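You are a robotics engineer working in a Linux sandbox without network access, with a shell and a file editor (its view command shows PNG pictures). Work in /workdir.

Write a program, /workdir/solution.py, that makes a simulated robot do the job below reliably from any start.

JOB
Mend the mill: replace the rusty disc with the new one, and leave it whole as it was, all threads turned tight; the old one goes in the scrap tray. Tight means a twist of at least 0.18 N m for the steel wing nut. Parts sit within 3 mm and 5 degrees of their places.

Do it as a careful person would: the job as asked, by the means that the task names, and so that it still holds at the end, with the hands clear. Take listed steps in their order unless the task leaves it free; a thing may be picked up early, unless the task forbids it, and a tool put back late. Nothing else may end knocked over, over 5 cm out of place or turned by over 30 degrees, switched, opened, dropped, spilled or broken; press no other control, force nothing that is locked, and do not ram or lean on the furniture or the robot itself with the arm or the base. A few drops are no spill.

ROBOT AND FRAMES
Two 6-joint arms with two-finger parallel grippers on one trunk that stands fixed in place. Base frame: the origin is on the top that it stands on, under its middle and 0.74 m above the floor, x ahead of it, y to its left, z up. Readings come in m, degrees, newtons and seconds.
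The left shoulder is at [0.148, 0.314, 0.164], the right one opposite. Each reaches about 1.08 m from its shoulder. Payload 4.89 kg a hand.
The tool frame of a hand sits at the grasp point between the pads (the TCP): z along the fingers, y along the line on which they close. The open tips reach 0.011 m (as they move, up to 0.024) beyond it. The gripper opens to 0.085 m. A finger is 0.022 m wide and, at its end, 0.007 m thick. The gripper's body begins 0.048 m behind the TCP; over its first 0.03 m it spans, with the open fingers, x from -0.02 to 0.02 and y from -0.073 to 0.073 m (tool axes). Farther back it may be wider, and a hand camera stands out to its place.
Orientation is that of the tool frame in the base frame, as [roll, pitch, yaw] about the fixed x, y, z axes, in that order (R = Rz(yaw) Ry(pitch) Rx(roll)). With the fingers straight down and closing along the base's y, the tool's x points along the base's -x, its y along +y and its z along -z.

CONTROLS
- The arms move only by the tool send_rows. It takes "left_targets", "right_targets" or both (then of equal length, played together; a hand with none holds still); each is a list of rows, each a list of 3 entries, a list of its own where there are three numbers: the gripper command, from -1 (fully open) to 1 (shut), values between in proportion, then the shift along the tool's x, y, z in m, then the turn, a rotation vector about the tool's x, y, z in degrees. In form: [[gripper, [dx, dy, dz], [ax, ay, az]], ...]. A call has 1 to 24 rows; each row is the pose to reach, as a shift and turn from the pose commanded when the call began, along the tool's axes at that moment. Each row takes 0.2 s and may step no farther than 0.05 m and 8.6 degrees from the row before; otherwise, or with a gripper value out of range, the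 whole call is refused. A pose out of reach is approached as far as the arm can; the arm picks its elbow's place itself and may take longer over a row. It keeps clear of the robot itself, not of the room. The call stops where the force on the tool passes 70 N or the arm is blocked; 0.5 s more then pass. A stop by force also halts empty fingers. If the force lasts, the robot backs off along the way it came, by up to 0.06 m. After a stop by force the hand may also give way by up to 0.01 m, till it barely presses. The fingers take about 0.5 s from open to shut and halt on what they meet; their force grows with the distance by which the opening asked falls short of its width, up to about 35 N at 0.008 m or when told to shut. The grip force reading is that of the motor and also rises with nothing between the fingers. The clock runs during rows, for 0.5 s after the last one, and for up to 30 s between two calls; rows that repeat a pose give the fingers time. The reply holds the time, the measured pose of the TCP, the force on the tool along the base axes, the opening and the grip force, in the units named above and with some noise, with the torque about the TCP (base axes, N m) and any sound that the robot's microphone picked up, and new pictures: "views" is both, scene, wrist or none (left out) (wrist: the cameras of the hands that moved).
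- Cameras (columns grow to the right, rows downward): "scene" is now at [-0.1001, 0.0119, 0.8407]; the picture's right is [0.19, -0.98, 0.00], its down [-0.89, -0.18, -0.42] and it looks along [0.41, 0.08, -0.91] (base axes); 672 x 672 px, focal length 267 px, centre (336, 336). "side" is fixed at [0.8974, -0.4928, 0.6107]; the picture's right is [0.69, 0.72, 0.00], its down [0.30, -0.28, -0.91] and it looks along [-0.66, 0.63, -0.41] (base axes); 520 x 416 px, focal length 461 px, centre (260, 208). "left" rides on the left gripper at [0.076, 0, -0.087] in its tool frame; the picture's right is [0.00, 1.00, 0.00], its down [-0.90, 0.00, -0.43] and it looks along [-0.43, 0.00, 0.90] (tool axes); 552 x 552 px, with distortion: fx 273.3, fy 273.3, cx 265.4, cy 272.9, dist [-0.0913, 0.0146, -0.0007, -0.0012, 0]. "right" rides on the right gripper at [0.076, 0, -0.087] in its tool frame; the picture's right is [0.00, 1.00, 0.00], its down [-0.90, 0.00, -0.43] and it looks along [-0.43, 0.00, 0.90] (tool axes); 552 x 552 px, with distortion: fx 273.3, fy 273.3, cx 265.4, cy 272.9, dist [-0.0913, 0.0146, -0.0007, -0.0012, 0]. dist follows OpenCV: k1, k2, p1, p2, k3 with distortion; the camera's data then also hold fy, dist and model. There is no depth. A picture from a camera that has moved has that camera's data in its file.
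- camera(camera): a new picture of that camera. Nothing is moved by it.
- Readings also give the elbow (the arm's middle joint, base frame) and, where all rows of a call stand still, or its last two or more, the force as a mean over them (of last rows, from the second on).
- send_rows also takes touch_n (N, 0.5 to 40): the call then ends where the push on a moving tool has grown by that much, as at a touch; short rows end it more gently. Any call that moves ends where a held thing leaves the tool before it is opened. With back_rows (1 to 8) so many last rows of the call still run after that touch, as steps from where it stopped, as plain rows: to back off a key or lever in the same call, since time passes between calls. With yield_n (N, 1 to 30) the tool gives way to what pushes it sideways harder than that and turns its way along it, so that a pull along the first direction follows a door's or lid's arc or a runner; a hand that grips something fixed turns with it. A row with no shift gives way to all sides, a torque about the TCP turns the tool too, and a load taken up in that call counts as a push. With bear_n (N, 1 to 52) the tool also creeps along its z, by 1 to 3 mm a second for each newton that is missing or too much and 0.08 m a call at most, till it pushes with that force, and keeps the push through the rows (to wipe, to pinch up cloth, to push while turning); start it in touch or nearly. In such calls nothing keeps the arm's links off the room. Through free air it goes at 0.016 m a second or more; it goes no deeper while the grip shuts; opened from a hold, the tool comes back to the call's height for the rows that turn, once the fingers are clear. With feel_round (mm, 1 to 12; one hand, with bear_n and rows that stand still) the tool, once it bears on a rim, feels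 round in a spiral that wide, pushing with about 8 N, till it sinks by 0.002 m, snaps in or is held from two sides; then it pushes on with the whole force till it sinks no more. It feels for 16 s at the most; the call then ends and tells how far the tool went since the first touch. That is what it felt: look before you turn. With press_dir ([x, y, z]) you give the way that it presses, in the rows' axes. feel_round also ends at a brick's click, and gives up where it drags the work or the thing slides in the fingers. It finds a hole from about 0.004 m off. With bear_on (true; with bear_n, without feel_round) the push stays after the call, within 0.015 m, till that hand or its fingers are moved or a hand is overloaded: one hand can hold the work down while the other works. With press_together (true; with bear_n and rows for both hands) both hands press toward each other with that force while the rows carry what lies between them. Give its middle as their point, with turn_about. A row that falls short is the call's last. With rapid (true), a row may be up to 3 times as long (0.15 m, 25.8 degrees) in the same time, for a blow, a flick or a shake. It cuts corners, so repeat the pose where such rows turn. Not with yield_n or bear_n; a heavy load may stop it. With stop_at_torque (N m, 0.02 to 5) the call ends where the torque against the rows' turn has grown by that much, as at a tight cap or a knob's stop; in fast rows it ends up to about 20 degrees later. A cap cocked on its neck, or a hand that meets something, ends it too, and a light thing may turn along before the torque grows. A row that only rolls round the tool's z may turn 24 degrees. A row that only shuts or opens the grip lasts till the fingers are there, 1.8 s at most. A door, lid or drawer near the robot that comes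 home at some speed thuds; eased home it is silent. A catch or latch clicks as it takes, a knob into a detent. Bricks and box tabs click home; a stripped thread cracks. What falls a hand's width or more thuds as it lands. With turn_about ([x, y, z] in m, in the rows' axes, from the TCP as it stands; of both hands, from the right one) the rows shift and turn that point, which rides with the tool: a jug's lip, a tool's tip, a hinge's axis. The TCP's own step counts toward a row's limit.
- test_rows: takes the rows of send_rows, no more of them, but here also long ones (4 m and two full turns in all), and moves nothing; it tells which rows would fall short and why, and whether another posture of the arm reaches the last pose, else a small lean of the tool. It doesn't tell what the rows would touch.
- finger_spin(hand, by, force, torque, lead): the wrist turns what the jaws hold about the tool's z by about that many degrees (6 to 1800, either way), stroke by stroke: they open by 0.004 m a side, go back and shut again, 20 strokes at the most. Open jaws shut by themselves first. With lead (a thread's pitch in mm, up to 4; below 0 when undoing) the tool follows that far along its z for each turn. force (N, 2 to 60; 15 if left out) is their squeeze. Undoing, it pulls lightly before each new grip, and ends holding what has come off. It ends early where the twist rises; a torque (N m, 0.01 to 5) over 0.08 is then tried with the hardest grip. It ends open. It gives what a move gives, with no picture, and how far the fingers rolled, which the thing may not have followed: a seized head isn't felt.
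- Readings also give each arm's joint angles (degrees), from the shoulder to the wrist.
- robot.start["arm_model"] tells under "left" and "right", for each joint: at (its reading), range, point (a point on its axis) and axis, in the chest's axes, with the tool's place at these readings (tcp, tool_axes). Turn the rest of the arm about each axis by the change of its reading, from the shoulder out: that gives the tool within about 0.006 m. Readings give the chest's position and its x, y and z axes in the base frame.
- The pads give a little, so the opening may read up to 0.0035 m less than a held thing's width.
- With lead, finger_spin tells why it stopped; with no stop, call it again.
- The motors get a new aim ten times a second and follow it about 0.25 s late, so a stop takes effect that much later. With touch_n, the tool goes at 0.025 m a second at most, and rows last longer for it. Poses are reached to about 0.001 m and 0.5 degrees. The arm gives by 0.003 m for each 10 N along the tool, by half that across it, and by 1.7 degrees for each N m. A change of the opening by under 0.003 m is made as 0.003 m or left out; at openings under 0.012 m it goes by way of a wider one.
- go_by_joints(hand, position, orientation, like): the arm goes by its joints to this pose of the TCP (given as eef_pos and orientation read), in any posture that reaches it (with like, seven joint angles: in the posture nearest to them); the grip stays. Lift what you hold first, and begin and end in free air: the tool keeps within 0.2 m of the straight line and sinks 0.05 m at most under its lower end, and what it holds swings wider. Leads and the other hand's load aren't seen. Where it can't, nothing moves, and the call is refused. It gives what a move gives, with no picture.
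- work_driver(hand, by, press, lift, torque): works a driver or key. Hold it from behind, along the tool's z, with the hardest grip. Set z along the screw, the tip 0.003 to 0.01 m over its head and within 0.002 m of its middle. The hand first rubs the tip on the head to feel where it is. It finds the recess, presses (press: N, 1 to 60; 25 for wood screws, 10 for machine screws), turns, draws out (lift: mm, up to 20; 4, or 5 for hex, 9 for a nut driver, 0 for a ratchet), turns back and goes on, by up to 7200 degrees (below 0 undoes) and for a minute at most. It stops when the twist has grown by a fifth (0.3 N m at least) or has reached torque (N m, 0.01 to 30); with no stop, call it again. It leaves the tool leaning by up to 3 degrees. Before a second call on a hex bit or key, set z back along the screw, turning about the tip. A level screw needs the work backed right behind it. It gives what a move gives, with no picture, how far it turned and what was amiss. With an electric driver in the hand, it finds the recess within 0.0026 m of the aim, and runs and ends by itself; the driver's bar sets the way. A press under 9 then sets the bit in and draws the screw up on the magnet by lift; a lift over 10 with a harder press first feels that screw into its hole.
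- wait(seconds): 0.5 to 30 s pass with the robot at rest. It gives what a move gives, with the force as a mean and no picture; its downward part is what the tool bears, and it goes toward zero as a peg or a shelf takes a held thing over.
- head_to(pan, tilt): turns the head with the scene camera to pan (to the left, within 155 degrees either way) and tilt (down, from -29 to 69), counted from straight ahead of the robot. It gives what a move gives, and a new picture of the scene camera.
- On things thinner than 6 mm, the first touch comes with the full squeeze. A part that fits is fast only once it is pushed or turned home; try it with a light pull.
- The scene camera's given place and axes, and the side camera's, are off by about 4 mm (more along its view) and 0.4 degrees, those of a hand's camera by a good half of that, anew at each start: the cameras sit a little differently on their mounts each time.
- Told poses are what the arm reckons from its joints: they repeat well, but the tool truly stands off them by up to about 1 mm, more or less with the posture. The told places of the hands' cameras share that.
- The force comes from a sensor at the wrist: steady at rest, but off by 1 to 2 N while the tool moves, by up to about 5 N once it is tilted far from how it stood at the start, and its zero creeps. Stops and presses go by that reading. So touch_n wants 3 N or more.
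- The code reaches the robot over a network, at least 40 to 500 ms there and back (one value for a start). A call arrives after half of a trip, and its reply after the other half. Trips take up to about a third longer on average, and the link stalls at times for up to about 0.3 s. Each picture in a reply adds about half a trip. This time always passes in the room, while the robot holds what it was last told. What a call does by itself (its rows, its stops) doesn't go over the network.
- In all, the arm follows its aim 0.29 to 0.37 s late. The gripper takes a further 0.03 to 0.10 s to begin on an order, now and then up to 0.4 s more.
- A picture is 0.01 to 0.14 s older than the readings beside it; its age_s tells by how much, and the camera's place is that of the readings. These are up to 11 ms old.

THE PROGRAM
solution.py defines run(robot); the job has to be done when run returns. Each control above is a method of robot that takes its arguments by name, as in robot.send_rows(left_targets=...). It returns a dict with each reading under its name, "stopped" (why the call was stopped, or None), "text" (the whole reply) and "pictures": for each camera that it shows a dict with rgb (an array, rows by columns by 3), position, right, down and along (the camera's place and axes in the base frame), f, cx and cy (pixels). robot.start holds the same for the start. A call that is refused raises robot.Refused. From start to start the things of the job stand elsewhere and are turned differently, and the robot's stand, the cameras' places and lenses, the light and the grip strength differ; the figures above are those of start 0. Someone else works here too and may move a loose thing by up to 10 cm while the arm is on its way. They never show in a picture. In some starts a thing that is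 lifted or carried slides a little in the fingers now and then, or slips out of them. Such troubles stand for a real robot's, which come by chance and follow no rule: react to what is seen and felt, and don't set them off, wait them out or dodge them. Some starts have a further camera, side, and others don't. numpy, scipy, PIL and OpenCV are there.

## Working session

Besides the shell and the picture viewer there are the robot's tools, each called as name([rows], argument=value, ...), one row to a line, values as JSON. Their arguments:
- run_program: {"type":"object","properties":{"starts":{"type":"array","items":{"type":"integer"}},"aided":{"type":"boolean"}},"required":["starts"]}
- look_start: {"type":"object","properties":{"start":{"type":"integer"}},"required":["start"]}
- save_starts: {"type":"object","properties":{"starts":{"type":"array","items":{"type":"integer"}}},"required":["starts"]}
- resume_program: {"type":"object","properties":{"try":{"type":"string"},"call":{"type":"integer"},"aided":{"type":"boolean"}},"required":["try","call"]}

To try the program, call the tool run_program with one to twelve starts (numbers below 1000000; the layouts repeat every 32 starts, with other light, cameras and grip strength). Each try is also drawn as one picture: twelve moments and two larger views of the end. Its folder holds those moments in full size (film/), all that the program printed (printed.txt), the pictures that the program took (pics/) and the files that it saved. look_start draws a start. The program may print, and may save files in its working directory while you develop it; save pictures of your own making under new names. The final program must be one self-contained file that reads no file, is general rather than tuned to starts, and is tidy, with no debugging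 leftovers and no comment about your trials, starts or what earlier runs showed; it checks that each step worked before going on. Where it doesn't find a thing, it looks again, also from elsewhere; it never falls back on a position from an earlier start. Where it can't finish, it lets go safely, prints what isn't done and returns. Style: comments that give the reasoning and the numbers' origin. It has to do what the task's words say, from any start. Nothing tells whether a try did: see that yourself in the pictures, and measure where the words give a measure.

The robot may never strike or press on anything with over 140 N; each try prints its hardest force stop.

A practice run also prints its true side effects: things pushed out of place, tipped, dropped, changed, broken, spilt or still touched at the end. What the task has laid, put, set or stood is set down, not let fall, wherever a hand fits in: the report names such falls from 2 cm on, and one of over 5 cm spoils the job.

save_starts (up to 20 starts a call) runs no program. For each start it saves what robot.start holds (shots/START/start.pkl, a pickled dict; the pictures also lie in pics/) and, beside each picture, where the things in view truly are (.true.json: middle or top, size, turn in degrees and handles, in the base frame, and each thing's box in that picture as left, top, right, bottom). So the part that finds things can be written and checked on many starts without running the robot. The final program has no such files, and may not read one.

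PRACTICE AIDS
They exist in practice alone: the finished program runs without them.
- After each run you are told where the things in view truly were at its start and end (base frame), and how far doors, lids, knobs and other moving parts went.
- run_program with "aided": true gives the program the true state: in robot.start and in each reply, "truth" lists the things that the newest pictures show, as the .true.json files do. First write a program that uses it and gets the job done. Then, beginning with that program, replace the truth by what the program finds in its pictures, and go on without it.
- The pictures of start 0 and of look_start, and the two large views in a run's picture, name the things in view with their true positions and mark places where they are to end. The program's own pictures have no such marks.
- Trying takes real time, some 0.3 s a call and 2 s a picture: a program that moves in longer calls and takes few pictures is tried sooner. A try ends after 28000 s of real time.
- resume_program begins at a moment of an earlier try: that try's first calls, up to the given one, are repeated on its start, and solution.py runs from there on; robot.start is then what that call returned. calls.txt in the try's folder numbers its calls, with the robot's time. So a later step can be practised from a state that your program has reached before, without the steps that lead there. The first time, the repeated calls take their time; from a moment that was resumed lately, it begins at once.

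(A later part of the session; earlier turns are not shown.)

```bash
cd /workdir; for d in runs/046_*; do echo "== $d"; grep -E "FAIL|GAVE|press |refused|FEEL" $d/log.txt | cut -c1-230; done
```

```text
== runs/046_start224
    FEEL ['the left tool went since the first touch: [-0.0005, -0.0002, -0.0006]']
FAIL Slip('a part shifted in the fingers') #290 563.0 check_load < send < put_on < fit_nut < logged N[92,100,124]/90 y[108,100,124]/90 n[161,160,166]/91 n[208,100,10]/0 R[141,-117,25]/0
    FEEL ['the left tool went since the first touch: [-0.0091, -0.0002, -0.0022]']
    press True 7@19/5N 11@22/10N 18@24/15N 21@28/18N 24@30/19N 24@32/20N 28@36/22N 35@32/28N
    press True 7@21/7N 12@23/13N 18@26/18N 20@30/19N 22@31/20N 24@32/20N 27@36/22N 32@28/26N
== runs/046_start226
    press True 10@19/9N 17@23/14N 19@25/15N 22@29/17N 23@31/18N 25@33/20N 25@33/21N 26@34/23N 30@36/27N 35@31/32N
    press True 8@29/7N 13@32/12N 17@35/16N 20@37/19N 21@39/19N 23@40/19N 26@43/21N 25@43/21N 27@44/23N 28@45/24N 29@46/25N 31@47/27N
== runs/046_start227
    FEEL ['the right tool went since the first touch: [0.0079, 0.0006, -0.001]']
    press True 0@-31/1N 1@-19/1N 8@-17/7N 17@-17/14N 21@-13/18N 24@-8/20N 27@-6/22N 26@-5/22N 28@-2/24N 29@-2/24N 39@-1/29N
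    FEEL ['the right tool went since the first touch: [0.0003, 0.0002, 0.0]']
    press True 6@3/5N 12@5/11N 16@7/15N 19@12/17N 21@17/20N 23@20/21N 24@22/21N 26@26/24N 28@28/25N 28@30/26N 29@31/25N 30@32/25N 31@32/25N
== runs/046_start228
    FEEL ['the right tool went since the first touch: [0.0001, -0.0004, 0.0011]']
    FEEL ['the right tool went since the first touch: [0.0001, -0.0001, 0.0001]']
    press True 6@19/5N 12@20/11N 17@23/14N 20@27/16N 22@30/17N 23@31/19N 25@32/20N 26@35/21N 27@36/22N 28@37/24N 38@30/32N
    press True 0@22/0N 5@29/4N 11@29/9N 16@31/14N 20@33/17N 22@37/18N 23@38/19N 25@39/21N 27@42/22N 30@43/24N 32@44/25N
== runs/046_start230
    refused #55 [ 63.5  -3.4 135.1] choices right hand would fall short: row 18 (row 18: the arm would meet the robot's body; short by 0.01 m and 0.0 degrees; no cl
    refused #56 [ 63.4  -2.8 135.3] choices right hand would fall short: row 15, 18 (row 15: the arm would meet the robot's body; short by 0.006 m and 0.0 degrees; 
    refused #202 [ -2.4 166.3  75.5] choices right hand would fall short: row 15 (row 15: the arm would meet the other arm; short by 0.004 m and 0.0 degrees; no clea
    FEEL ['the right tool went since the first touch: [0.0004, -0.0007, 0.0016]']
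    press True 10@28/8N 14@28/12N 19@30/17N 21@31/18N 24@34/20N 27@36/22N 27@37/22N 31@40/25N
    FEEL ['the right tool went since the first touch: [0.009, 0.0005, -0.0015]']
    press True 8@-15/7N 16@-13/15N 17@-12/16N 20@-6/19N 22@-3/21N 24@0/22N 26@4/24N 28@7/26N 28@8/26N 30@9/27N
== runs/046_start241
    press True 10@18/8N 16@19/13N 19@24/15N 20@27/15N 24@29/18N 26@32/20N 24@33/21N 28@34/25N 31@27/29N
    FEEL ['the right tool went since the first touch: [0.0007, -0.0001, -0.0012]']
    press True 8@-28/7N 16@-26/14N 19@-23/16N 21@-18/18N 22@-17/19N 25@-14/21N 26@-12/21N 28@-10/23N 30@-9/24N 32@-7/25N
== runs/046_start243
FAIL Slip('a part slipped out of the fingers') #251 508.6 check_load < send < travel < put_on < fit_disc < logged N[-17,-143,21]/0 y[56,50,124]/93 n[-5,-280,10]/0 n[-2,-219,10]/0 R[73,146,25]/0
    press True 6@39/6N 10@39/10N 13@45/13N 14@48/14N 16@51/16N 17@54/19N 20@59/20N 23@62/24N 26@64/26N 29@64/31N 29@65/29N 31@66/32N
    press True 0@-15/1N 3@-2/3N 8@-1/7N 17@1/16N 18@4/16N 21@8/18N 25@12/22N 23@13/20N 26@15/22N 27@18/23N 30@20/25N
== runs/046_start246
    refused #54 [ 63.8  -3.1 135.1] choices right hand would fall short: row 18 (row 18: the arm would meet the robot's body; short by 0.01 m and 0.0 degrees; no cl
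    refused #55 [ 63.7  -2.5 135.3] choices right hand would fall short: row 15, 18 (row 15: the arm would meet the robot's body; short by 0.006 m and 0.0 degrees; 
FAIL Slip('a part slipped out of the fingers') #286 513.1 check_load < send < line < move < put_on < fit_disc < logged N[-3,-131,21]/0 y[56,0,124]/93 n[-1,-271,10]/0 n[-3,-210,10]/0 R[130,254,25]/0
    FEEL ['the right tool went since the first touch: [0.0004, 0.0005, 0.0004]']
    press True 10@29/9N 16@30/14N 20@31/18N 21@32/18N 25@34/22N 27@35/23N 28@37/23N 31@39/26N
FAIL Slip('a part slipped out of the fingers') #411 774.5 check_load < send < travel < put_on < fit_nut < logged N[108,0,124]/90 y[92,0,124]/90 n[66,-60,125]/90 n[123,-235,6]/117 R[130,254,25]/0
    refused #456 [  -9.8 -296.4   56.2] choices right hand would fall short: row 15 (row 15: the arm would meet the robot's body; short by 0.029 m and 0.0 degrees; no c
    press True 1@-31/1N 1@-21/1N 8@-19/7N 16@-14/14N 19@-12/16N 21@-9/18N 23@-5/20N 25@-3/21N 25@-1/22N 27@2/23N 29@4/25N 30@6/25N
== runs/046_start247
    refused #54 [ 63.6  -2.6 135.1] choices right hand would fall short: row 15, 18 (row 15: the arm would meet the robot's body; short by 0.004 m and 0.0 degrees; 
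    refused #55 [ 63.5  -2.  135.3] choices right hand would fall short: row 15, 18 (row 15: the arm would meet the robot's body; short by 0.007 m and 0.0 degrees; 
    FEEL ['the right tool went since the first touch: [0.0015, 0.0002, -0.0001]']
    press True 10@28/8N 18@29/15N 20@31/16N 22@33/18N 24@34/19N 27@37/22N 29@39/23N 28@40/23N 30@41/25N 33@42/28N
FAIL Slip('a part slipped out of the fingers') #389 870.7 check_load < send < travel < put_on < fit_nut < logged N[108,0,124]/90 y[93,0,124]/90 n[66,-60,125]/90 n[7,-230,10]/0 R[140,219,25]/0
    FEEL ['the right tool went since the first touch: [0.0089, -0.0002, -0.0018]']
    press True 9@-13/8N 15@-12/12N 19@-7/15N 23@-4/18N 24@-3/19N 23@-2/18N 26@-0/21N 30@3/24N
== runs/046_start249
    refused #49 [ 63.7  -2.7 135.1] choices right hand would fall short: row 15, 18 (row 15: the arm would meet the robot's body; short by 0.004 m and 0.0 degrees; 
    refused #50 [ 63.6  -2.1 135.3] choices right hand would fall short: row 15, 18 (row 15: the arm would meet the robot's body; short by 0.006 m and 0.0 degrees; 
FAIL Slip('a part slipped out of the fingers') #68 135.9 check_load < send < travel < set_down < transfer < ready < <lambda> < logged N[56,-145,21]/0 y[92,0,124]/90 n[66,-60,125]/90 n[66,60,125]/90 R[108,0,124]/90
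    press True 8@28/7N 14@28/12N 21@30/17N 22@31/18N 24@34/19N 26@35/21N 27@36/23N 30@39/24N
    FEEL ['the right tool went since the first touch: [0.0089, 0.001, -0.0014]']
    press True 10@-39/8N 1@-23/2N 8@-16/7N 14@-15/11N 18@-10/15N 21@-8/17N 23@-6/18N 25@-1/20N 28@1/22N 27@2/21N 28@3/22N 32@6/25N
== runs/046_start253
    FEEL ['the right tool went since the first touch: [0.002, -0.0007, 0.0007]']
FAIL Slip('a part slipped out of the fingers') #279 560.5 check_load < send < travel < put_on < fit_nut < logged N[108,100,124]/90 y[91,100,124]/90 n[106,-291,10]/0 n[-6,-229,10]/0 R[106,269,25]/0
    press True 11@-34/9N 2@-15/3N 7@-9/7N 12@-8/10N 19@-6/16N 21@-3/17N 22@0/18N 25@4/20N 27@7/22N 28@8/22N 29@11/23N 30@12/24N
    FEEL ['the right tool went since the first touch: [0.0089, -0.0005, -0.0015]']
    press True -0@-4/1N 1@6/2N 8@8/6N 13@11/11N 17@12/14N 21@15/16N 23@16/18N 23@17/19N 27@21/21N 25@22/21N 32@25/26N
== runs/046_start255
    refused #52 [ 63.8  -2.9 135.1] choices right hand would fall short: row 18 (row 18: the arm would meet the robot's body; short by 0.009 m and 0.0 degrees; no c
    refused #53 [ 63.7  -2.3 135.3] choices right hand would fall short: row 15, 18 (row 15: the arm would meet the robot's body; short by 0.006 m and 0.0 degrees; 
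    FEEL ['the right tool went since the first touch: [0.0005, -0.0002, 0.0015]']
    press True 14@31/12N 20@33/15N 21@34/17N 22@35/17N 24@36/19N 25@38/23N 28@41/24N 31@42/26N
    press True 8@-38/7N 17@-34/13N 17@-31/15N 3@-8/2N 12@-6/10N 17@-4/14N 22@-3/18N 24@-0/21N 25@1/21N 28@6/24N 30@7/26N 32@9/27N
```

View /workdir/runs/046_start224/film.png

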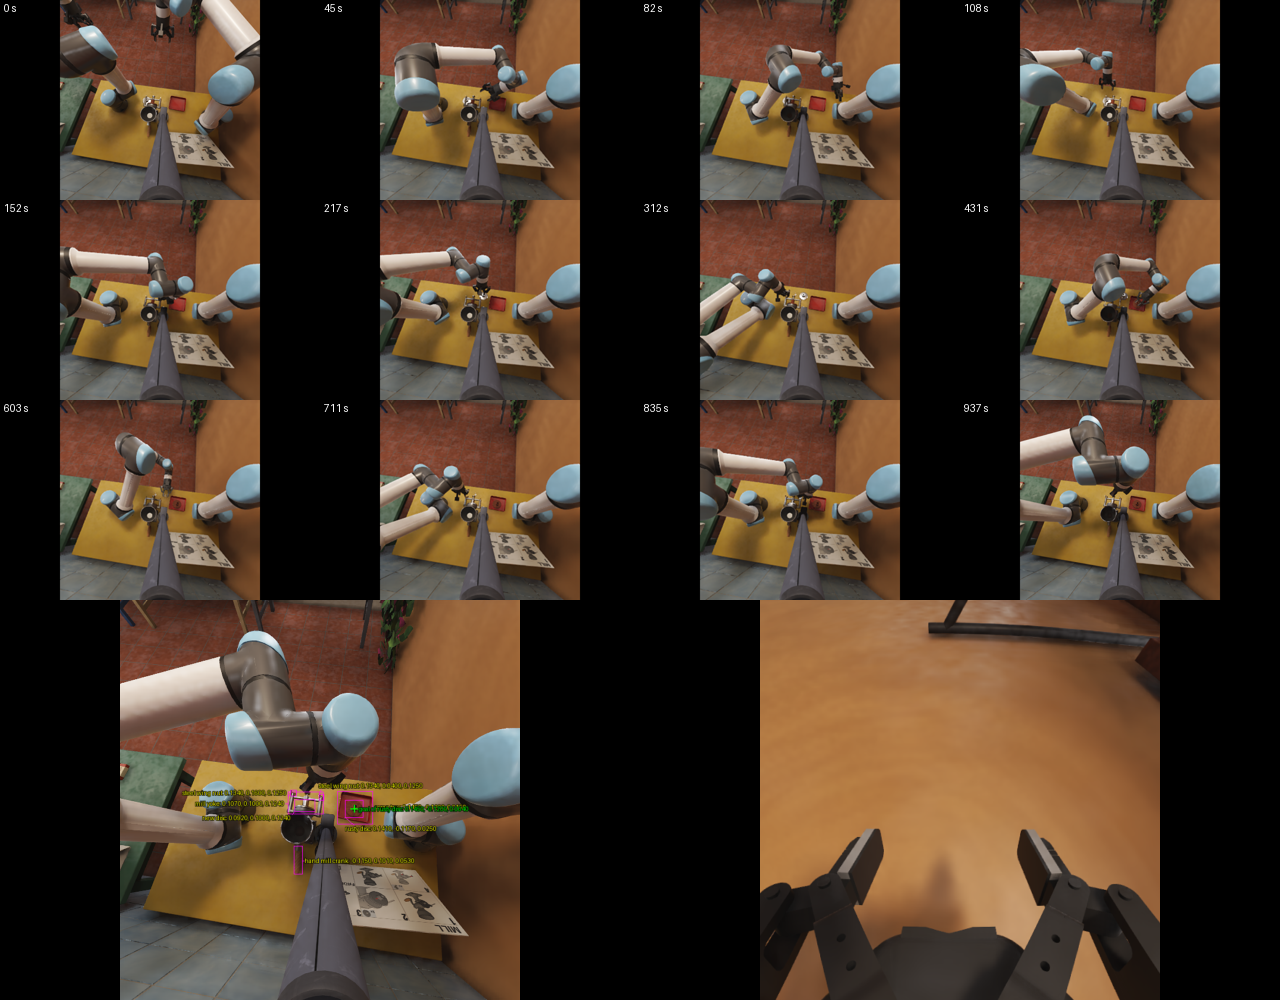

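```bash
cd /workdir; cat src/2_arm.py src/5_world.py
```

```text
# ---------------------------------------------------------------- the robot's shape

FULL_WIDTH = 0.085
# The hand camera in the tool frame (data sheet): x is the picture's right, z the view.
CAMERA = aimed((0.076, 0, -0.087), (-0.43, 0, 0.903), Y)
# The controller refuses poses that bring the arm near the rest of the robot or near its own
# limbs; by the post it treats the gripper like a rod 0.1 m thick (all probed with test_rows).
BODY_GAP, OWN_GAP = 0.005, 0.025
GUARD = np.array([(0, 0, z, 0.049) for z in (-0.06, -0.085, -0.11)])


def tip_reach(width):
    """How far the finger tips stand beyond the TCP: they swing on a parallelogram."""
    return np.interp(width, (0, 0.026, 0.043, 0.064, 0.085), (0.0242, 0.0242, 0.0223, 0.0181, 0.0111))


def gripper_balls(width):
    """Balls (x, y, z, radius in the tool frame) that fill the fingers, links, palm, plug and camera.

    The outline is that of the data sheet, refined with side views of one hand from the other.
    """
    half, tip = width / 2 / MM, tip_reach(width) / MM
    joint, knee = np.array([half + 19, tip - 52]), np.array([53 + half * 0.24, -62 - half * 0.4])
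    balls = [(0, 0, -68, 20), (0, 0, -95, 24), (0, 0, -122, 38), (0, 0, -145, 38), (58, 0, -113, 14), (-36, 0, -99, 16)]
    for side in (-1, 1):
        balls += [(83, side * 6, -101, 19), (0, side * 26, -80, 20), *((-46, side * 8, z, 10) for z in (-93, -112))]
        for x in (-1, 1):
            balls += [(x * 7, side * (half + 3.5), tip - 4, 4.5)]
            balls += [(x * 4.5, side * (half + 6.5), tip - back, 7) for back in (13, 24, 35)]
            balls += [(x * 8, side * y, z, 12) for y, z in (joint, (joint + knee) / 2, knee, (50, -88))]
    return np.array(balls) * MM


def post_solids():
    """The camera post, which is part of the robot: foot, plate, leaning pole and head."""
    return [cylinder((0, 0, 0), (0, 0, 0.08), 0.05),
            box(pose(), (-0.115, -0.026, 0.08), (0.075, 0.026, 0.10)),
            capsule((0, 0, 0.10), (-0.16, 0, 0.772), 0.015),
            capsule((-0.15, 0, 0.84), (-0.12, 0, 0.84), 0.12)]


def beads(a, b, radius):
    """A row of balls that stands in for a capsule."""
    return np.linspace([*a, radius], [*b, radius], int(2 + 2 * norm(np.subtract(b, a)) / radius))


def post_balls():
    """The post as it hides things from a camera."""
    return np.vstack([beads((0, 0, 0.01), (0, 0, 0.05), 0.055), beads((0, 0, 0.10), (-0.16, 0, 0.772), 0.021),
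                      *(beads((-0.11, y, 0.09), (0.064, y, 0.09), 0.016) for y in (-0.015, 0.015))])


class Arm:
    """Kinematics of one arm, for many postures at once.

    Both are the same six-joint arm with three parallel axes, the left one mirrored. Only
    the posture of the start is used (arm ahead, elbow up, wrist not flipped), so that every
    way can be sent as plain rows.
    """

    def __init__(self, start, name):
        model = start["arm_model"][name]
        real = [0, 1, 3, 4, 5, 6]                      # the third entry is no joint
        at = np.array(model["point"])[real] + start["chest position"]
        across = np.array(model["axis"][1])
        self.mirror = np.array([1.0, -np.sign(at[0, 1]), 1.0])
        self.shoulder = at[0]
        self.upper, self.fore = (norm(v - across * (v @ across)) for v in (at[2] - at[1], at[3] - at[2]))
        self.aside = abs((at[4] - at[0]) @ across)
        self.wrist = norm(at[5] - at[4]) / np.sqrt(2)  # the last point lies as far along the tool
        self.tool = norm(np.add(model["tcp"], start["chest position"]) - at[5]) + self.wrist
        self.limits = np.array(model["range"])[real] + [2, -2]
        self.limits[4] = 14, 166                       # away from the wrist's dead points
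        self.limits[2] = 15, 157.5                     # the elbow neither stretched nor folded shut

    def chain(self, joints):
        """Elbow, the three wrist points, the parallel axes' direction and the tool's pose."""
        q = np.radians(np.atleast_2d(joints)).T[..., None]
        ahead, across = np.cos(q[0]) * X + np.sin(q[0]) * Y, np.cos(q[0]) * Y - np.sin(q[0]) * X

        def leaning(angle):
            return np.sin(angle) * ahead + np.cos(angle) * Z
        link = leaning(q[1] + q[2] - q[3] + np.pi / 2)
        z = np.cos(q[4]) * across + np.sin(q[4]) * leaning(q[1] + q[2] - q[3] + np.pi)
        x = -np.cos(q[5]) * link - np.sin(q[5]) * np.cross(z, link)
        elbow = self.upper * leaning(q[1])
        first = elbow + self.fore * leaning(q[1] + q[2])
        second = first + self.aside * across
        third = second + self.wrist * link
        points = [self.shoulder + p * self.mirror for p in (elbow, first, second, third, third + self.tool * z)]
        x, z = x * self.mirror, z * self.mirror
        tool = np.tile(np.eye(4), (len(x), 1, 1))
        tool[:, :3] = np.stack([x, np.cross(z, x), z, points[4]], -1)
        return points[:4], across * self.mirror, tool

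    def tools(self, joints):
        return self.chain(joints)[2]

    def solve(self, poses):
        """Joint angles for tool poses; NaN where there are none within the limits."""
        poses = np.asarray(poses).reshape(-1, 4, 4)
        x, z = poses[:, :3, 0] * self.mirror, poses[:, :3, 2] * self.mirror
        third = (poses[:, :3, 3] - self.shoulder) * self.mirror - self.tool * z
        with np.errstate(invalid="ignore", divide="ignore"):
            q0 = np.arctan2(third[:, 1], third[:, 0]) - np.arcsin(self.aside / norm(third[:, :2]))
            ahead = np.column_stack([np.cos(q0), np.sin(q0), 0 * q0])
            across = np.cross(Z, ahead)
            link = unit(np.cross(z, across))
            second = third - self.wrist * link
            out, up = (second * ahead).sum(1), second[:, 2]
            q2 = np.arccos((out ** 2 + up ** 2 - self.upper ** 2 - self.fore ** 2) / (2 * self.upper * self.fore))
            q1 = np.arctan2(out, up) - np.arctan2(self.fore * np.sin(q2), self.upper + self.fore * np.cos(q2))
            q3 = q1 + q2 + np.pi / 2 - np.arctan2((link * ahead).sum(1), link[:, 2])
            q4 = np.arccos((z * across).sum(1))
            q5 = np.arctan2(-(x * np.cross(z, link)).sum(1), -(x * link).sum(1))
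            middle = self.limits.mean(1)
            joints = (np.degrees(np.column_stack([q0, q1, q2, q3, q4, q5])) - middle + 180) % 360 - 180 + middle
            joints[~((joints >= self.limits[:, 0]) & (joints <= self.limits[:, 1])).all(1)] = np.nan
        return joints

    def limbs(self, joints):
        """Capsules (end, end, radius) round the arm's housings and tubes, shoulder first."""
        (elbow, first, second, third), across, tool = self.chain(joints)
        link, z = unit(third - second), tool[:, :3, 2]
        return [(self.shoulder + 0.04 * across, self.shoulder + 0.155 * across, 0.063),
                (self.shoulder + 0.138 * across, elbow + 0.138 * across, 0.052),
                (elbow + 0.01 * across, elbow + 0.155 * across, 0.063),
                (elbow + 0.007 * across, first + 0.007 * across, 0.042),
                (first - 0.015 * across, second, 0.042),
                (second - 0.02 * link, third, 0.042),
                (third - 0.02 * z, third + 0.085 * z, 0.041)], tool

    def foot(self):
        return capsule(self.shoulder * (1, 1, 0), self.shoulder + 0.01 * Z, 0.07)

    def solids(self, joints, width):
        """The whole arm as an obstacle for the other one."""
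        limbs, tool = self.limbs(joints)
        hand = [(carry(tool[0], (0, -0.045, -0.07)), carry(tool[0], (0, 0.045, -0.07)), 0.04),
                (carry(tool[0], (0, 0, -0.13)), carry(tool[0], (0.083, 0, -0.101)), 0.035),
                (carry(tool[0], (0, -width / 2, 0)), carry(tool[0], (0, width / 2, 0)), 0.03)]
        return [self.foot()] + [capsule(a[0], b[0], r) for a, b, r in limbs] + [capsule(*c) for c in hand]

    def balls(self, joints, width):
        """The whole arm as it hides things from a camera; that camera's own case is left out."""
        limbs, tool = self.limbs(joints)
        hand = gripper_balls(width)
        hand = hand[hand[:, 0] < 0.05]
        return np.vstack([beads(self.shoulder * (1, 1, 0), self.shoulder + 0.04 * Z, 0.08),
                          *(beads(a[0], b[0], radius + 0.006) for a, b, radius in limbs),
                          np.column_stack([carry(tool[0], hand[:, :3]), hand[:, 3] + 0.002])])

    def room(self, joints, balls, body, things):
        """The least gap round the arm in each posture; -1 for postures that don't exist.

        balls ride on the tool, body holds the solids of the rest of the robot and things
        those of the room.
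        """
        joints = np.atleast_2d(joints)
        gap, real = np.full(len(joints), -1.0), ~np.isnan(joints[:, 0])
        if not real.any():
            return gap
        limbs, tool = self.limbs(joints[real])
        points, radii = [], []
        for (a, b, radius), count in zip(limbs, (3, 11, 4, 11, 5, 5, 5)):
            points.append(a[:, None] + (b - a)[:, None] * np.linspace(0, 1, count)[:, None])
            radii += [radius] * count
        balls = np.vstack([GUARD, balls])
        points.append(np.einsum("nij,kj->nki", tool[:, :3, :3], balls[:, :3]) + tool[:, None, :3, 3])
        hand = len(radii)
        wrist, guard = hand - 15, slice(hand, hand + len(GUARD))
        points, radii = np.concatenate(points, 1), np.r_[radii, balls[:, 3]]
        to_body, to_things = radii.copy(), radii.copy()
        to_body[:guard.stop] += BODY_GAP
        to_things[guard] = 0
        to_things[wrist - 11:wrist] += 0.02            # the forearm's housings bulge beyond its tube
        gaps = [(solid(points) - to_body).min(1) for solid in body]
        gaps += [(solid(points) - to_things).min(1) for solid in things]
        # Against its own limbs: wrist and hand can meet foot and upper arm, the hand the forearm too.
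        own = [(self.foot()(points[:, wrist:]) - to_things[wrist:]).min(1)]
        for (a, b, radius), begin in zip(limbs, (wrist, wrist, hand, hand)):
            off, way = points[:, begin:] - a[:, None], (b - a)[:, None]
            part = np.clip((off * way).sum(2) / (way * way).sum(2), 0, 1)
            own.append((norm(off - part[..., None] * way) - to_things[begin:]).min(1) - radius)
        gaps.append(3 * (np.min(own, 0) - OWN_GAP))    # OWN_GAP is a berth already: little more is wanted
        gap[real] = np.min(gaps, 0)
        return gap


# How far (m) the hand can move for a degree of each joint, roughly: for spacing the checks.
SWEEP = np.radians([0.6, 0.7, 0.55, 0.3, 0.26, 0.1])


def between(a, b, step=0.012):
    """Postures from a (left out) to b."""
    count = int(max(1, np.ceil(norm((b - a) * SWEEP) / step)))
    return a + (b - a) * (np.arange(1, count + 1) / count)[:, None]


def through(corners):
    return np.vstack([corners[:1]] + [between(a, b) for a, b in zip(corners, corners[1:])])


def grow_trees(start, goal, blocked, limits, random):
    """Some free way: two trees of straight joint moves are grown towards each other."""
    def grow(tree, towards):
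        index = int(np.argmin(norm((np.array([joints for joints, _ in tree]) - towards) * SWEEP)))
        way = between(tree[index][0], towards)
        bad = blocked(way)
        reach = int(np.argmax(bad)) - 2 if bad.any() else len(way)
        if reach > 0:
            tree.append((way[reach - 1], index))
        return reach > 0, not bad.any()

    def branch(tree):
        way, index = [], len(tree) - 1
        while index is not None:
            joints, index = tree[index]
            way.append(joints)
        return way

    trees = [(start, None)], [(goal, None)]
    for count in range(300):
        one, other = trees[count % 2], trees[1 - count % 2]
        sample = start + (goal - start) * random.random() + random.normal(size=6) * (10 + count / 6)
        if grow(one, np.clip(sample, *limits.T))[0] and grow(other, one[-1][0])[1]:
            return through(branch(trees[0])[::-1] + branch(trees[1])[1:])
    return None


def plan(arm, start, goal, room, seed=0, toll=None):
    """A list of postures from start to goal that keeps clear, or None.

    First tried are ways that rise at both ends and pass the pole on the arm's own side, then a
    search; at last the corners are cut. With a toll (a weight for each place of the TCP) the way
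    is also bent towards where that is low. A wide berth is preferred, but near the ends no more
    is asked than the ends themselves have.
    """
    ends = np.array([start, goal])
    at_ends, random = room(ends) - 0.002, np.random.default_rng(seed)

    def blocked(way):
        near = at_ends + 0.15 * np.maximum(norm((way[:, None] - ends) * SWEEP) - 0.04, 0)
        return room(way) < np.minimum(berth, near.min(1))

    def length(way, weighted=bool(toll)):
        steps = norm(np.diff(way, axis=0) * SWEEP)
        if weighted:
            places = arm.tools(way)[:, :3, 3]
            steps = (steps / 2 + norm(np.diff(places, axis=0))) * toll((places[1:] + places[:-1]) / 2)
        return steps.sum()

    def leave(tool, height, aside, level):
        """Postures that take the tool up, round the front of the pole to the arm's side, and down to a level."""
        side, poses = np.sign(arm.shoulder[1]), [shift(z=max(height - tool[2, 3], 0.01)) @ tool]
        if aside and side * tool[1, 3] < 0.05:
            poses.append(shift(x=max(0.1 - tool[0, 3], 0)) @ poses[-1])
            poses.append(shift(y=side * 0.08 - tool[1, 3]) @ poses[-1])
        if aside and side * tool[1, 3] < aside:
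            poses.append(shift(y=side * aside - poses[-1][1, 3]) @ poses[-1])
        if level:
            poses.append(shift(z=level - poses[-1][2, 3]) @ poses[-1])
        return [joints for joints in arm.solve(poses) if not np.isnan(joints[0])]

    def improved(way, rounds, bend):
        for _ in range(rounds):
            i, j = np.sort(random.choice(len(way), 2, replace=False))
            corners = way[[i, j]]
            if bend and random.random() < 0.8:
                middle, size = arm.tools((way[(i + j) // 2] + corners.mean(0)) / 2)[0], length(corners, False)
                push, spin = random.normal(size=(2, 3))
                middle = arm.solve(pose((push - Z) * 0.12 * size) @ middle @ turn(spin, 30 * size))[0]
                corners = corners if np.isnan(middle[0]) else np.insert(corners, 1, middle, 0)
            cut = through(corners)
            if length(cut) < 0.98 * length(way[i:j + 1]) and not blocked(cut).any():
                way = np.vstack([way[:i], cut, way[j + 1:]])
        return way

    hows = list(product((0.12, 0.2, 0.28, 0.36, 0.45), (0, 0.14, 0.24), (0, 0.06, 0.09) if toll else [0]))
    ups, downs = ([leave(tool, *how) for how in hows] for tool in arm.tools(ends))
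    pairs = list(zip(ups, downs))
    if toll:
        pairs += [*product(ups, [downs[0], []]), *product([ups[0], []], downs)]
    plain = [through(ends)] + [through([start, *up, *down[::-1], goal]) for up, down in pairs]
    if toll:
        plain.sort(key=lambda way: length(way[::4]))
    # Berths to try, each by a plain way or by search; a seed other than 0 asks for a new way, so for search.
    found, berths = [], (0.018, 0.011) if toll else (0.03, 0.018)
    for count, (berth, search) in enumerate([*product(berths, [seed]), (0.018, True), (0.008, seed), (0.008, True)]):
        if count > bool(toll) and any(length(way, False) < 1.6 * length(ends, False) + 0.6 for way, _ in found):
            break
        if search:
            way = grow_trees(start, goal, blocked, arm.limits, random)
        else:
            way = next((way for way in plain if not any(blocked(way[::step]).any() for step in (6, 1))), None)
        if way is not None:
            found.append((improved(way, 60 * (length(way, False) > 1.01 * length(ends, False)), False), berth))
    if not found:
        return None
    way, berth = min(found, key=lambda entry: length(entry[0]) * (1 - 10 * entry[1]))
    return improved(way, 400, True) if toll else way


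# ---------------------------------------------------------------- the mill and its parts
# Sizes were measured in close pictures; shapes and rods are given in mm. The mill's frame lies on
# the shaft, in the plane where the nuts seat: x up, z out of the mill. A part's frame lies in its
# flat face, z along its bore; a nut's wings spread along x.

SHAFT_HEIGHT = 0.125
STUD = 0.060                  # the two studs lie this far to either side of the shaft
THREAD = 0.006                # a nut is free after six turns of 1 mm
NUT_OFF = 0.016               # and 3 mm clear of its stud's tip when it is this far out
DISC_HOME = -0.053            # where the disc's face lies when it is home
# The disc leaves the shaft after 31 mm. With the yoke 37 mm back it can be lifted out between
# the sleeves with 3 mm to spare on both sides, and the yoke still hangs on the studs.
DISC_OUT, YOKE_OUT = 0.034, 0.037
DISC_THICK = 0.0085           # of its plate
HOPPER_BACK, HOPPER_TOP = 144.5, 116.5
TRAY_SIZE, TRAY_FLOOR, TRAY_WALL = np.array([0.144, 0.124]), 0.004, 0.030
# The mill is bolted halfway along its bench and faces the front edge, which is about this far off.
BENCH_DEPTH, BENCH_HALF, MILL_INSET = 0.7, 0.6, 0.17


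def disc_pieces(z=0):
    at = shift(z=z)
    return lathe((0, 30), (0.7, 42), (4.5, 42), (8.5, 38), at=at), lathe((8.5, 13.2), (42, 13.2), at=at)


def wing(side):
    edge = [(6.5, 1.5), (10.5, 2), (15.5, 7), (17.8, 12), (17.8, 17), (14.3, 20), (11, 19.5), (8.2, 15), (5.5, 9)]
    return [(side * x, y, z) for x, z in edge for y in (-1.9, 1.9)]


BODY_PIECES = [lathe((-89, 31), (-69, 42), (-54, 42)), lathe((-180, 30), (-89, 30)),
               lathe((40, 23), (80, 50), (HOPPER_TOP, 54), at=shift(z=-HOPPER_BACK) @ turn(Y, 90)),
               block((-6.5, 6.5), (-60, 60), (-70.5, -61)),
               *(lathe((-74, 10.2), (-59.5, 10.2), at=shift(y=y)) for y in (-60, 60))]
YOKE_PIECES = [block((-7, 7), (-60, 60), (-8, -0.5)), lathe((-9, 12), (4.7, 12)), lathe((4.7, 2.7), (16.2, 2.7)),
               lathe((16.2, 12), (25.5, 12)), *(lathe((-59.5, 8.3), (0.2, 8.3), at=shift(y=y)) for y in (-60, 60))]
STAND_PIECES = [block((-125, -115), (-42, 42), (-176, -72)), block((-125, 0), (-24, 24), (-146, -96)),
                block((-110, 15), (-12, 12), (-214, -180)), lathe((-304, 16), (-204, 16), at=shift(x=-95))]
WHOLE_MILL = Shape(*BODY_PIECES, *YOKE_PIECES, *disc_pieces(DISC_HOME / MM))
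BARE_MILL, YOKE = Shape(*BODY_PIECES, *STAND_PIECES), Shape(*YOKE_PIECES)
HOPPER_RIM = Shape(lathe((-0.5, 53), (0, 53)))
BENCH = Shape(block((-BENCH_DEPTH / MM, 0), (-BENCH_HALF / MM, BENCH_HALF / MM), (-0.5, 0)))


def mill_pose(x, y, heading):
    return aimed((x, y, SHAFT_HEIGHT), turn(Z, heading)[:3, 0], Z)


def rods(frame, *rows):
    """Cylinders from rows of (end, end, radius)."""
    return [cylinder(*carry(frame, np.array([a, b]) * MM), radius * MM) for a, b, radius in rows]


def mill_solids(mill):
    return rods(mill,
                ((80, 0, -144), (117, 0, -144), 55), ((55, 0, -144), (80, 0, -144), 50),    # hopper
                ((30, 0, -144), (55, 0, -144), 36),
                ((0, 0, -210), (0, 0, -79), 32), ((0, 0, -84), (0, 0, -53), 45),            # body, bell
                ((0, -62, -66), (0, 62, -66), 12),                                          # lugs
                ((-125, 0, -121), (0, 0, -121), 26), ((-125, 0, -124), (-110, 0, -124), 64),  # stand
                ((-105, 0, -204), (0, 0, -204), 14), ((-95, 0, -302), (-95, 0, -204), 17))  # crank


def yoke_solids(mill, slide):
    yoke = mill @ shift(z=slide)
    sleeves = [((0, v, -59), (0, v, 0), 8) for v in (-60, 60)]
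    bar = box(yoke, np.array([-7, -60, -8]) * MM, np.array([7, 60, 0]) * MM)
    return rods(yoke, *sleeves, ((0, 0, -11), (0, 0, 26), 12)) + [bar]


def stud_solids(mill):
    return rods(mill, *(((0, v, -59), (0, v, 13), 2.5) for v in (-60, 60)))


def tray_solids(tray):
    """Its four walls, thickened by what its place may be off."""
    walls = []
    for axis, side in product((0, 1), (-1, 1)):
        low, high = np.r_[-TRAY_SIZE / 2 - 0.006, 0], np.r_[TRAY_SIZE / 2 + 0.006, TRAY_WALL + 0.002]
        low[axis], high[axis] = np.sort(side * (TRAY_SIZE[axis] / 2 + np.array([-0.003, 0.006])))
        walls.append(box(tray, low, high))
    return walls


def bench_solids(bench, side):
    """The bench (its frame: on the front edge, x outward) and the room round it.

    Walls are assumed right behind it and beside the end where the idle arm stands. On the
    working arm's side (the sign of y) the shoulder overhangs the end, so only low things can be there.
    """
    def beyond(xs, near, top):
        ys = np.sort([side * near, side * 2 * np.sign(near)])
        return box(bench, (xs[0], ys[0], -1), (xs[1], ys[1], top))
    return [box(bench, (-BENCH_DEPTH, -BENCH_HALF, -0.12), (0, BENCH_HALF, 0)),
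            box(bench, (-1, -2, -1), (-BENCH_DEPTH - 0.01, 2, 2)), beyond((-1, 2), -BENCH_HALF - 0.035, 2),
            beyond((-1, 0), BENCH_HALF, 0.06), beyond((-1, 0), BENCH_HALF + 0.2, 0.3),
            beyond((-1, -0.35), BENCH_HALF, 0.3)]


def ring(radius, height, size, count):
    angles = np.arange(count) * 2 * np.pi / count
    return [(radius * np.cos(a), radius * np.sin(a), height, size) for a in angles]


def side_hold(tilt, height, depth):
    """The tool in a part's frame: coming from +x, tilted from the bore's axis by so much, with
    the camera towards the part's face and the finger tips reaching past the axis by depth."""
    lean = turn(Y, tilt)[:3, :3]
    along = -lean[:, 2]
    return aimed(Z * height + along * (depth - tip_reach(0)), along, lean[:, 0])


class Kind:
    """A kind of loose thing: its shape, and the ways it can rest with its middle over the origin.

    It looks the same after turning by its period; proven is a credit (see there) that look-alikes don't reach.
    """

    def __init__(self, shape, radius, solids, period, proven, tumbles=()):
        self.shape, self.radius, self.solids, self.period, self.proven = shape, radius * MM, solids, period, proven
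        step = min(15, 360 // radius)                  # degrees; its rim moves by 6 mm for each
        frames = [turn(Z, yaw) for yaw in range(0, period, step)]
        frames += [turn(Z, yaw) @ tumble for tumble in tumbles for yaw in range(0, 360, step)]
        self.rests = [inverse(self.ground(frame)) @ frame for frame in frames]

    def ground(self, frame):
        """The place that it rests on, under its middle."""
        return pose((*carry(frame, self.shape.middle)[:2], carry(frame, self.shape.ends)[..., 2].min()))

    def record(self, link, name, frame):
        link.record(name, self.shape, frame, self.solids(frame))


class Part(Kind):
    """A kind of thing that the fingers take.

    steps (from, to, radius) and balls stand in for it at rest and in the hand. For the side hold,
    the pads' middle is pad_height over its face, they open so wide and shut on about the gauge.
    """

    def __init__(self, shape, steps, period, proven, tumbles, balls, gauge, pad_height, opening):
        rows = [((0, 0, a), (0, 0, b), radius) for a, b, radius in steps]
        super().__init__(shape, steps[0][2], lambda frame: rods(frame, *rows), period, proven, tumbles)
        self.balls, self.turns = np.array(balls) * MM, [turn(Z, yaw) for yaw in range(0, 360, max(period, 15))]
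        self.gauge, self.pad_height, self.opening = gauge * MM, pad_height * MM, opening * MM

    def load(self, hold):
        """Its balls in the frame of a tool that holds it so."""
        return np.column_stack([carry(inverse(hold), self.balls[:, :3]), self.balls[:, 3]])

    def tipped(self, hold, angle):
        """Its frame when it is tipped on its edge so that the tool stands steeper by an angle."""
        frame = turn(np.cross(Z, hold[:3, 2]), angle)
        return shift(z=-self.ground(frame)[2, 3]) @ frame


TRAY = Kind(Shape(*(block(*sides, (0, 30)) for s in (-1, 1)
                    for sides in (((s * 72, s * 75), (-59, 59)), ((-69, 69), (s * 62, s * 65))))),
            radius=90, solids=tray_solids, period=180, proven=0.2)
# A nut is pinched flat by both wings, above its hub. Fallen over, it rests on its hub's rim and
# both wings, or on its hub's side and one wing; rarely it stays upside down or on a wing's end.
# The two thin pieces draw the ends of its bore.
NUT = Part(Shape(lathe((0, 7.3), (9.5, 6.7)), wing(-1), wing(1),
                 *(lathe((z - 0.3, 3.2), (z + 0.3, 3.2)) for z in (0, 9.5))),
           steps=[(0, 20, 18)], period=180, proven=0.15,
           tumbles=[turn(X, 117), *(turn(X, 90) @ turn(Z, roll) for roll in (-17, 17)), turn(X, 180), turn(Y, 121)],
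           balls=[(0, 0, 7, 7), (10, 0, 13, 7), (-10, 0, 13, 7)], gauge=4.5, pad_height=24, opening=32)
# A disc is pinched by its hub; fallen over, it rests on its rim and the hub's end.
DISC = Part(Shape(*disc_pieces(), lathe((41.5, 6.3), (42.3, 6.3))),
            steps=[(0, 10, 42), (10, 42, 14)], period=1, proven=0.3, tumbles=[turn(Y, 129), turn(Y, 180)],
            balls=ring(37, 5, 5.5, 20) + ring(22, 6, 6, 8) + [(0, 0, 29, 14)], gauge=27.5, pad_height=26.5, opening=40)


def low_hold(tilt):
    """The tool tilted so much, with the pads' lowest corner 2.5 mm over the ground."""
    return side_hold(tilt, 0.0025 + 0.011 * np.sin(np.radians(tilt)), 0)


def upright(frame):
    return frame[2, 2] > 0.99


def on_edge(frame):
    """Whether a nut stands on its wings' edges."""
    return abs(frame[2, 1]) < 0.5 and not upright(frame)


# Holds with their costs; the fingers' opening, what they then shut on, and how far they sink first.
Pinches = namedtuple("Pinches", "holds opening gauge sink")


def pinches(kind, frame):
    """Ways to pick up a part that rests on the bench: those that hold it in a known attitude,
    so that it can be stood anywhere, and rough ones that only serve to shift it."""
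    def both_ways(holds):
        """With the camera on either side. The steeper the tool stands, the better."""
        return [(hold @ turn(Z, flip), cost + 0.012 * (1 + (frame @ hold)[2, 2]))
                for hold, cost in holds if (frame @ hold)[2, 2] < -0.25 for flip in (0, 180)]

    def low(point, heading, tilt):
        """A low hold with the pads' lowest corner by a point of the part."""
        ground = pose((*carry(frame, point)[:2], kind.ground(frame)[2, 3]))
        return inverse(frame) @ ground @ turn(Z, heading) @ shift(x=-0.007 * (tilt > 0)) @ low_hold(tilt)

    if kind is DISC:
        by_hub = both_ways((spin @ side_hold(tilt, 0.03, depth), -0.3 * depth) for spin in kind.turns
                           for tilt in (0, 15, 30, 45, 60, 72) for depth in (0.014, 0.008))
        by_rim = both_ways((spin @ aimed((0.03 + tip_reach(0), 0, 0.0045), -X, Y), 0) for spin in kind.turns)
        exact = Pinches(by_hub, 0.05, kind.gauge, 0)
        return exact, exact if upright(frame) else Pinches(by_rim, 0.03, None, 0)
    # Only from wing tip to wing tip: jaws that shut along a nut's bore lever it against the bench.
    across = np.degrees(np.arctan2(*(frame[1::-1, 1] if upright(frame) else frame[1::-1, 2])))
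    rough = Pinches(both_ways((low(0.013 * Z, across + side + off, tilt), 2e-4 * abs(off)) for side in (0, 180)
                              for off in (0, -15, 15) for tilt in (0, 15, 30, 45, 60, 70)), 0.05, 0.0345, 0.004)
    if upright(frame):                                 # flat by the wings, the tips just clear of the hub
        return Pinches(both_ways((spin @ shift(x=0.0065) @ side_hold(tilt, 0.0115, 0) @ shift(x=-0.003), 0)
                                 for spin in kind.turns for tilt in range(0, 46, 15)), 0.03, None, 0), rough
    if on_edge(frame):                                 # it has to fall over first
        return [rough._replace(holds=[])] * 2
    # The more the tool leans away from a lying nut's face, the steeper it stands when the nut is stood up.
    leaning = both_ways((low(0.0145 * Z, across, tilt), -2.5e-4 * tilt) for tilt in range(15, 66, 10))
    return rough._replace(holds=leaning), rough
```

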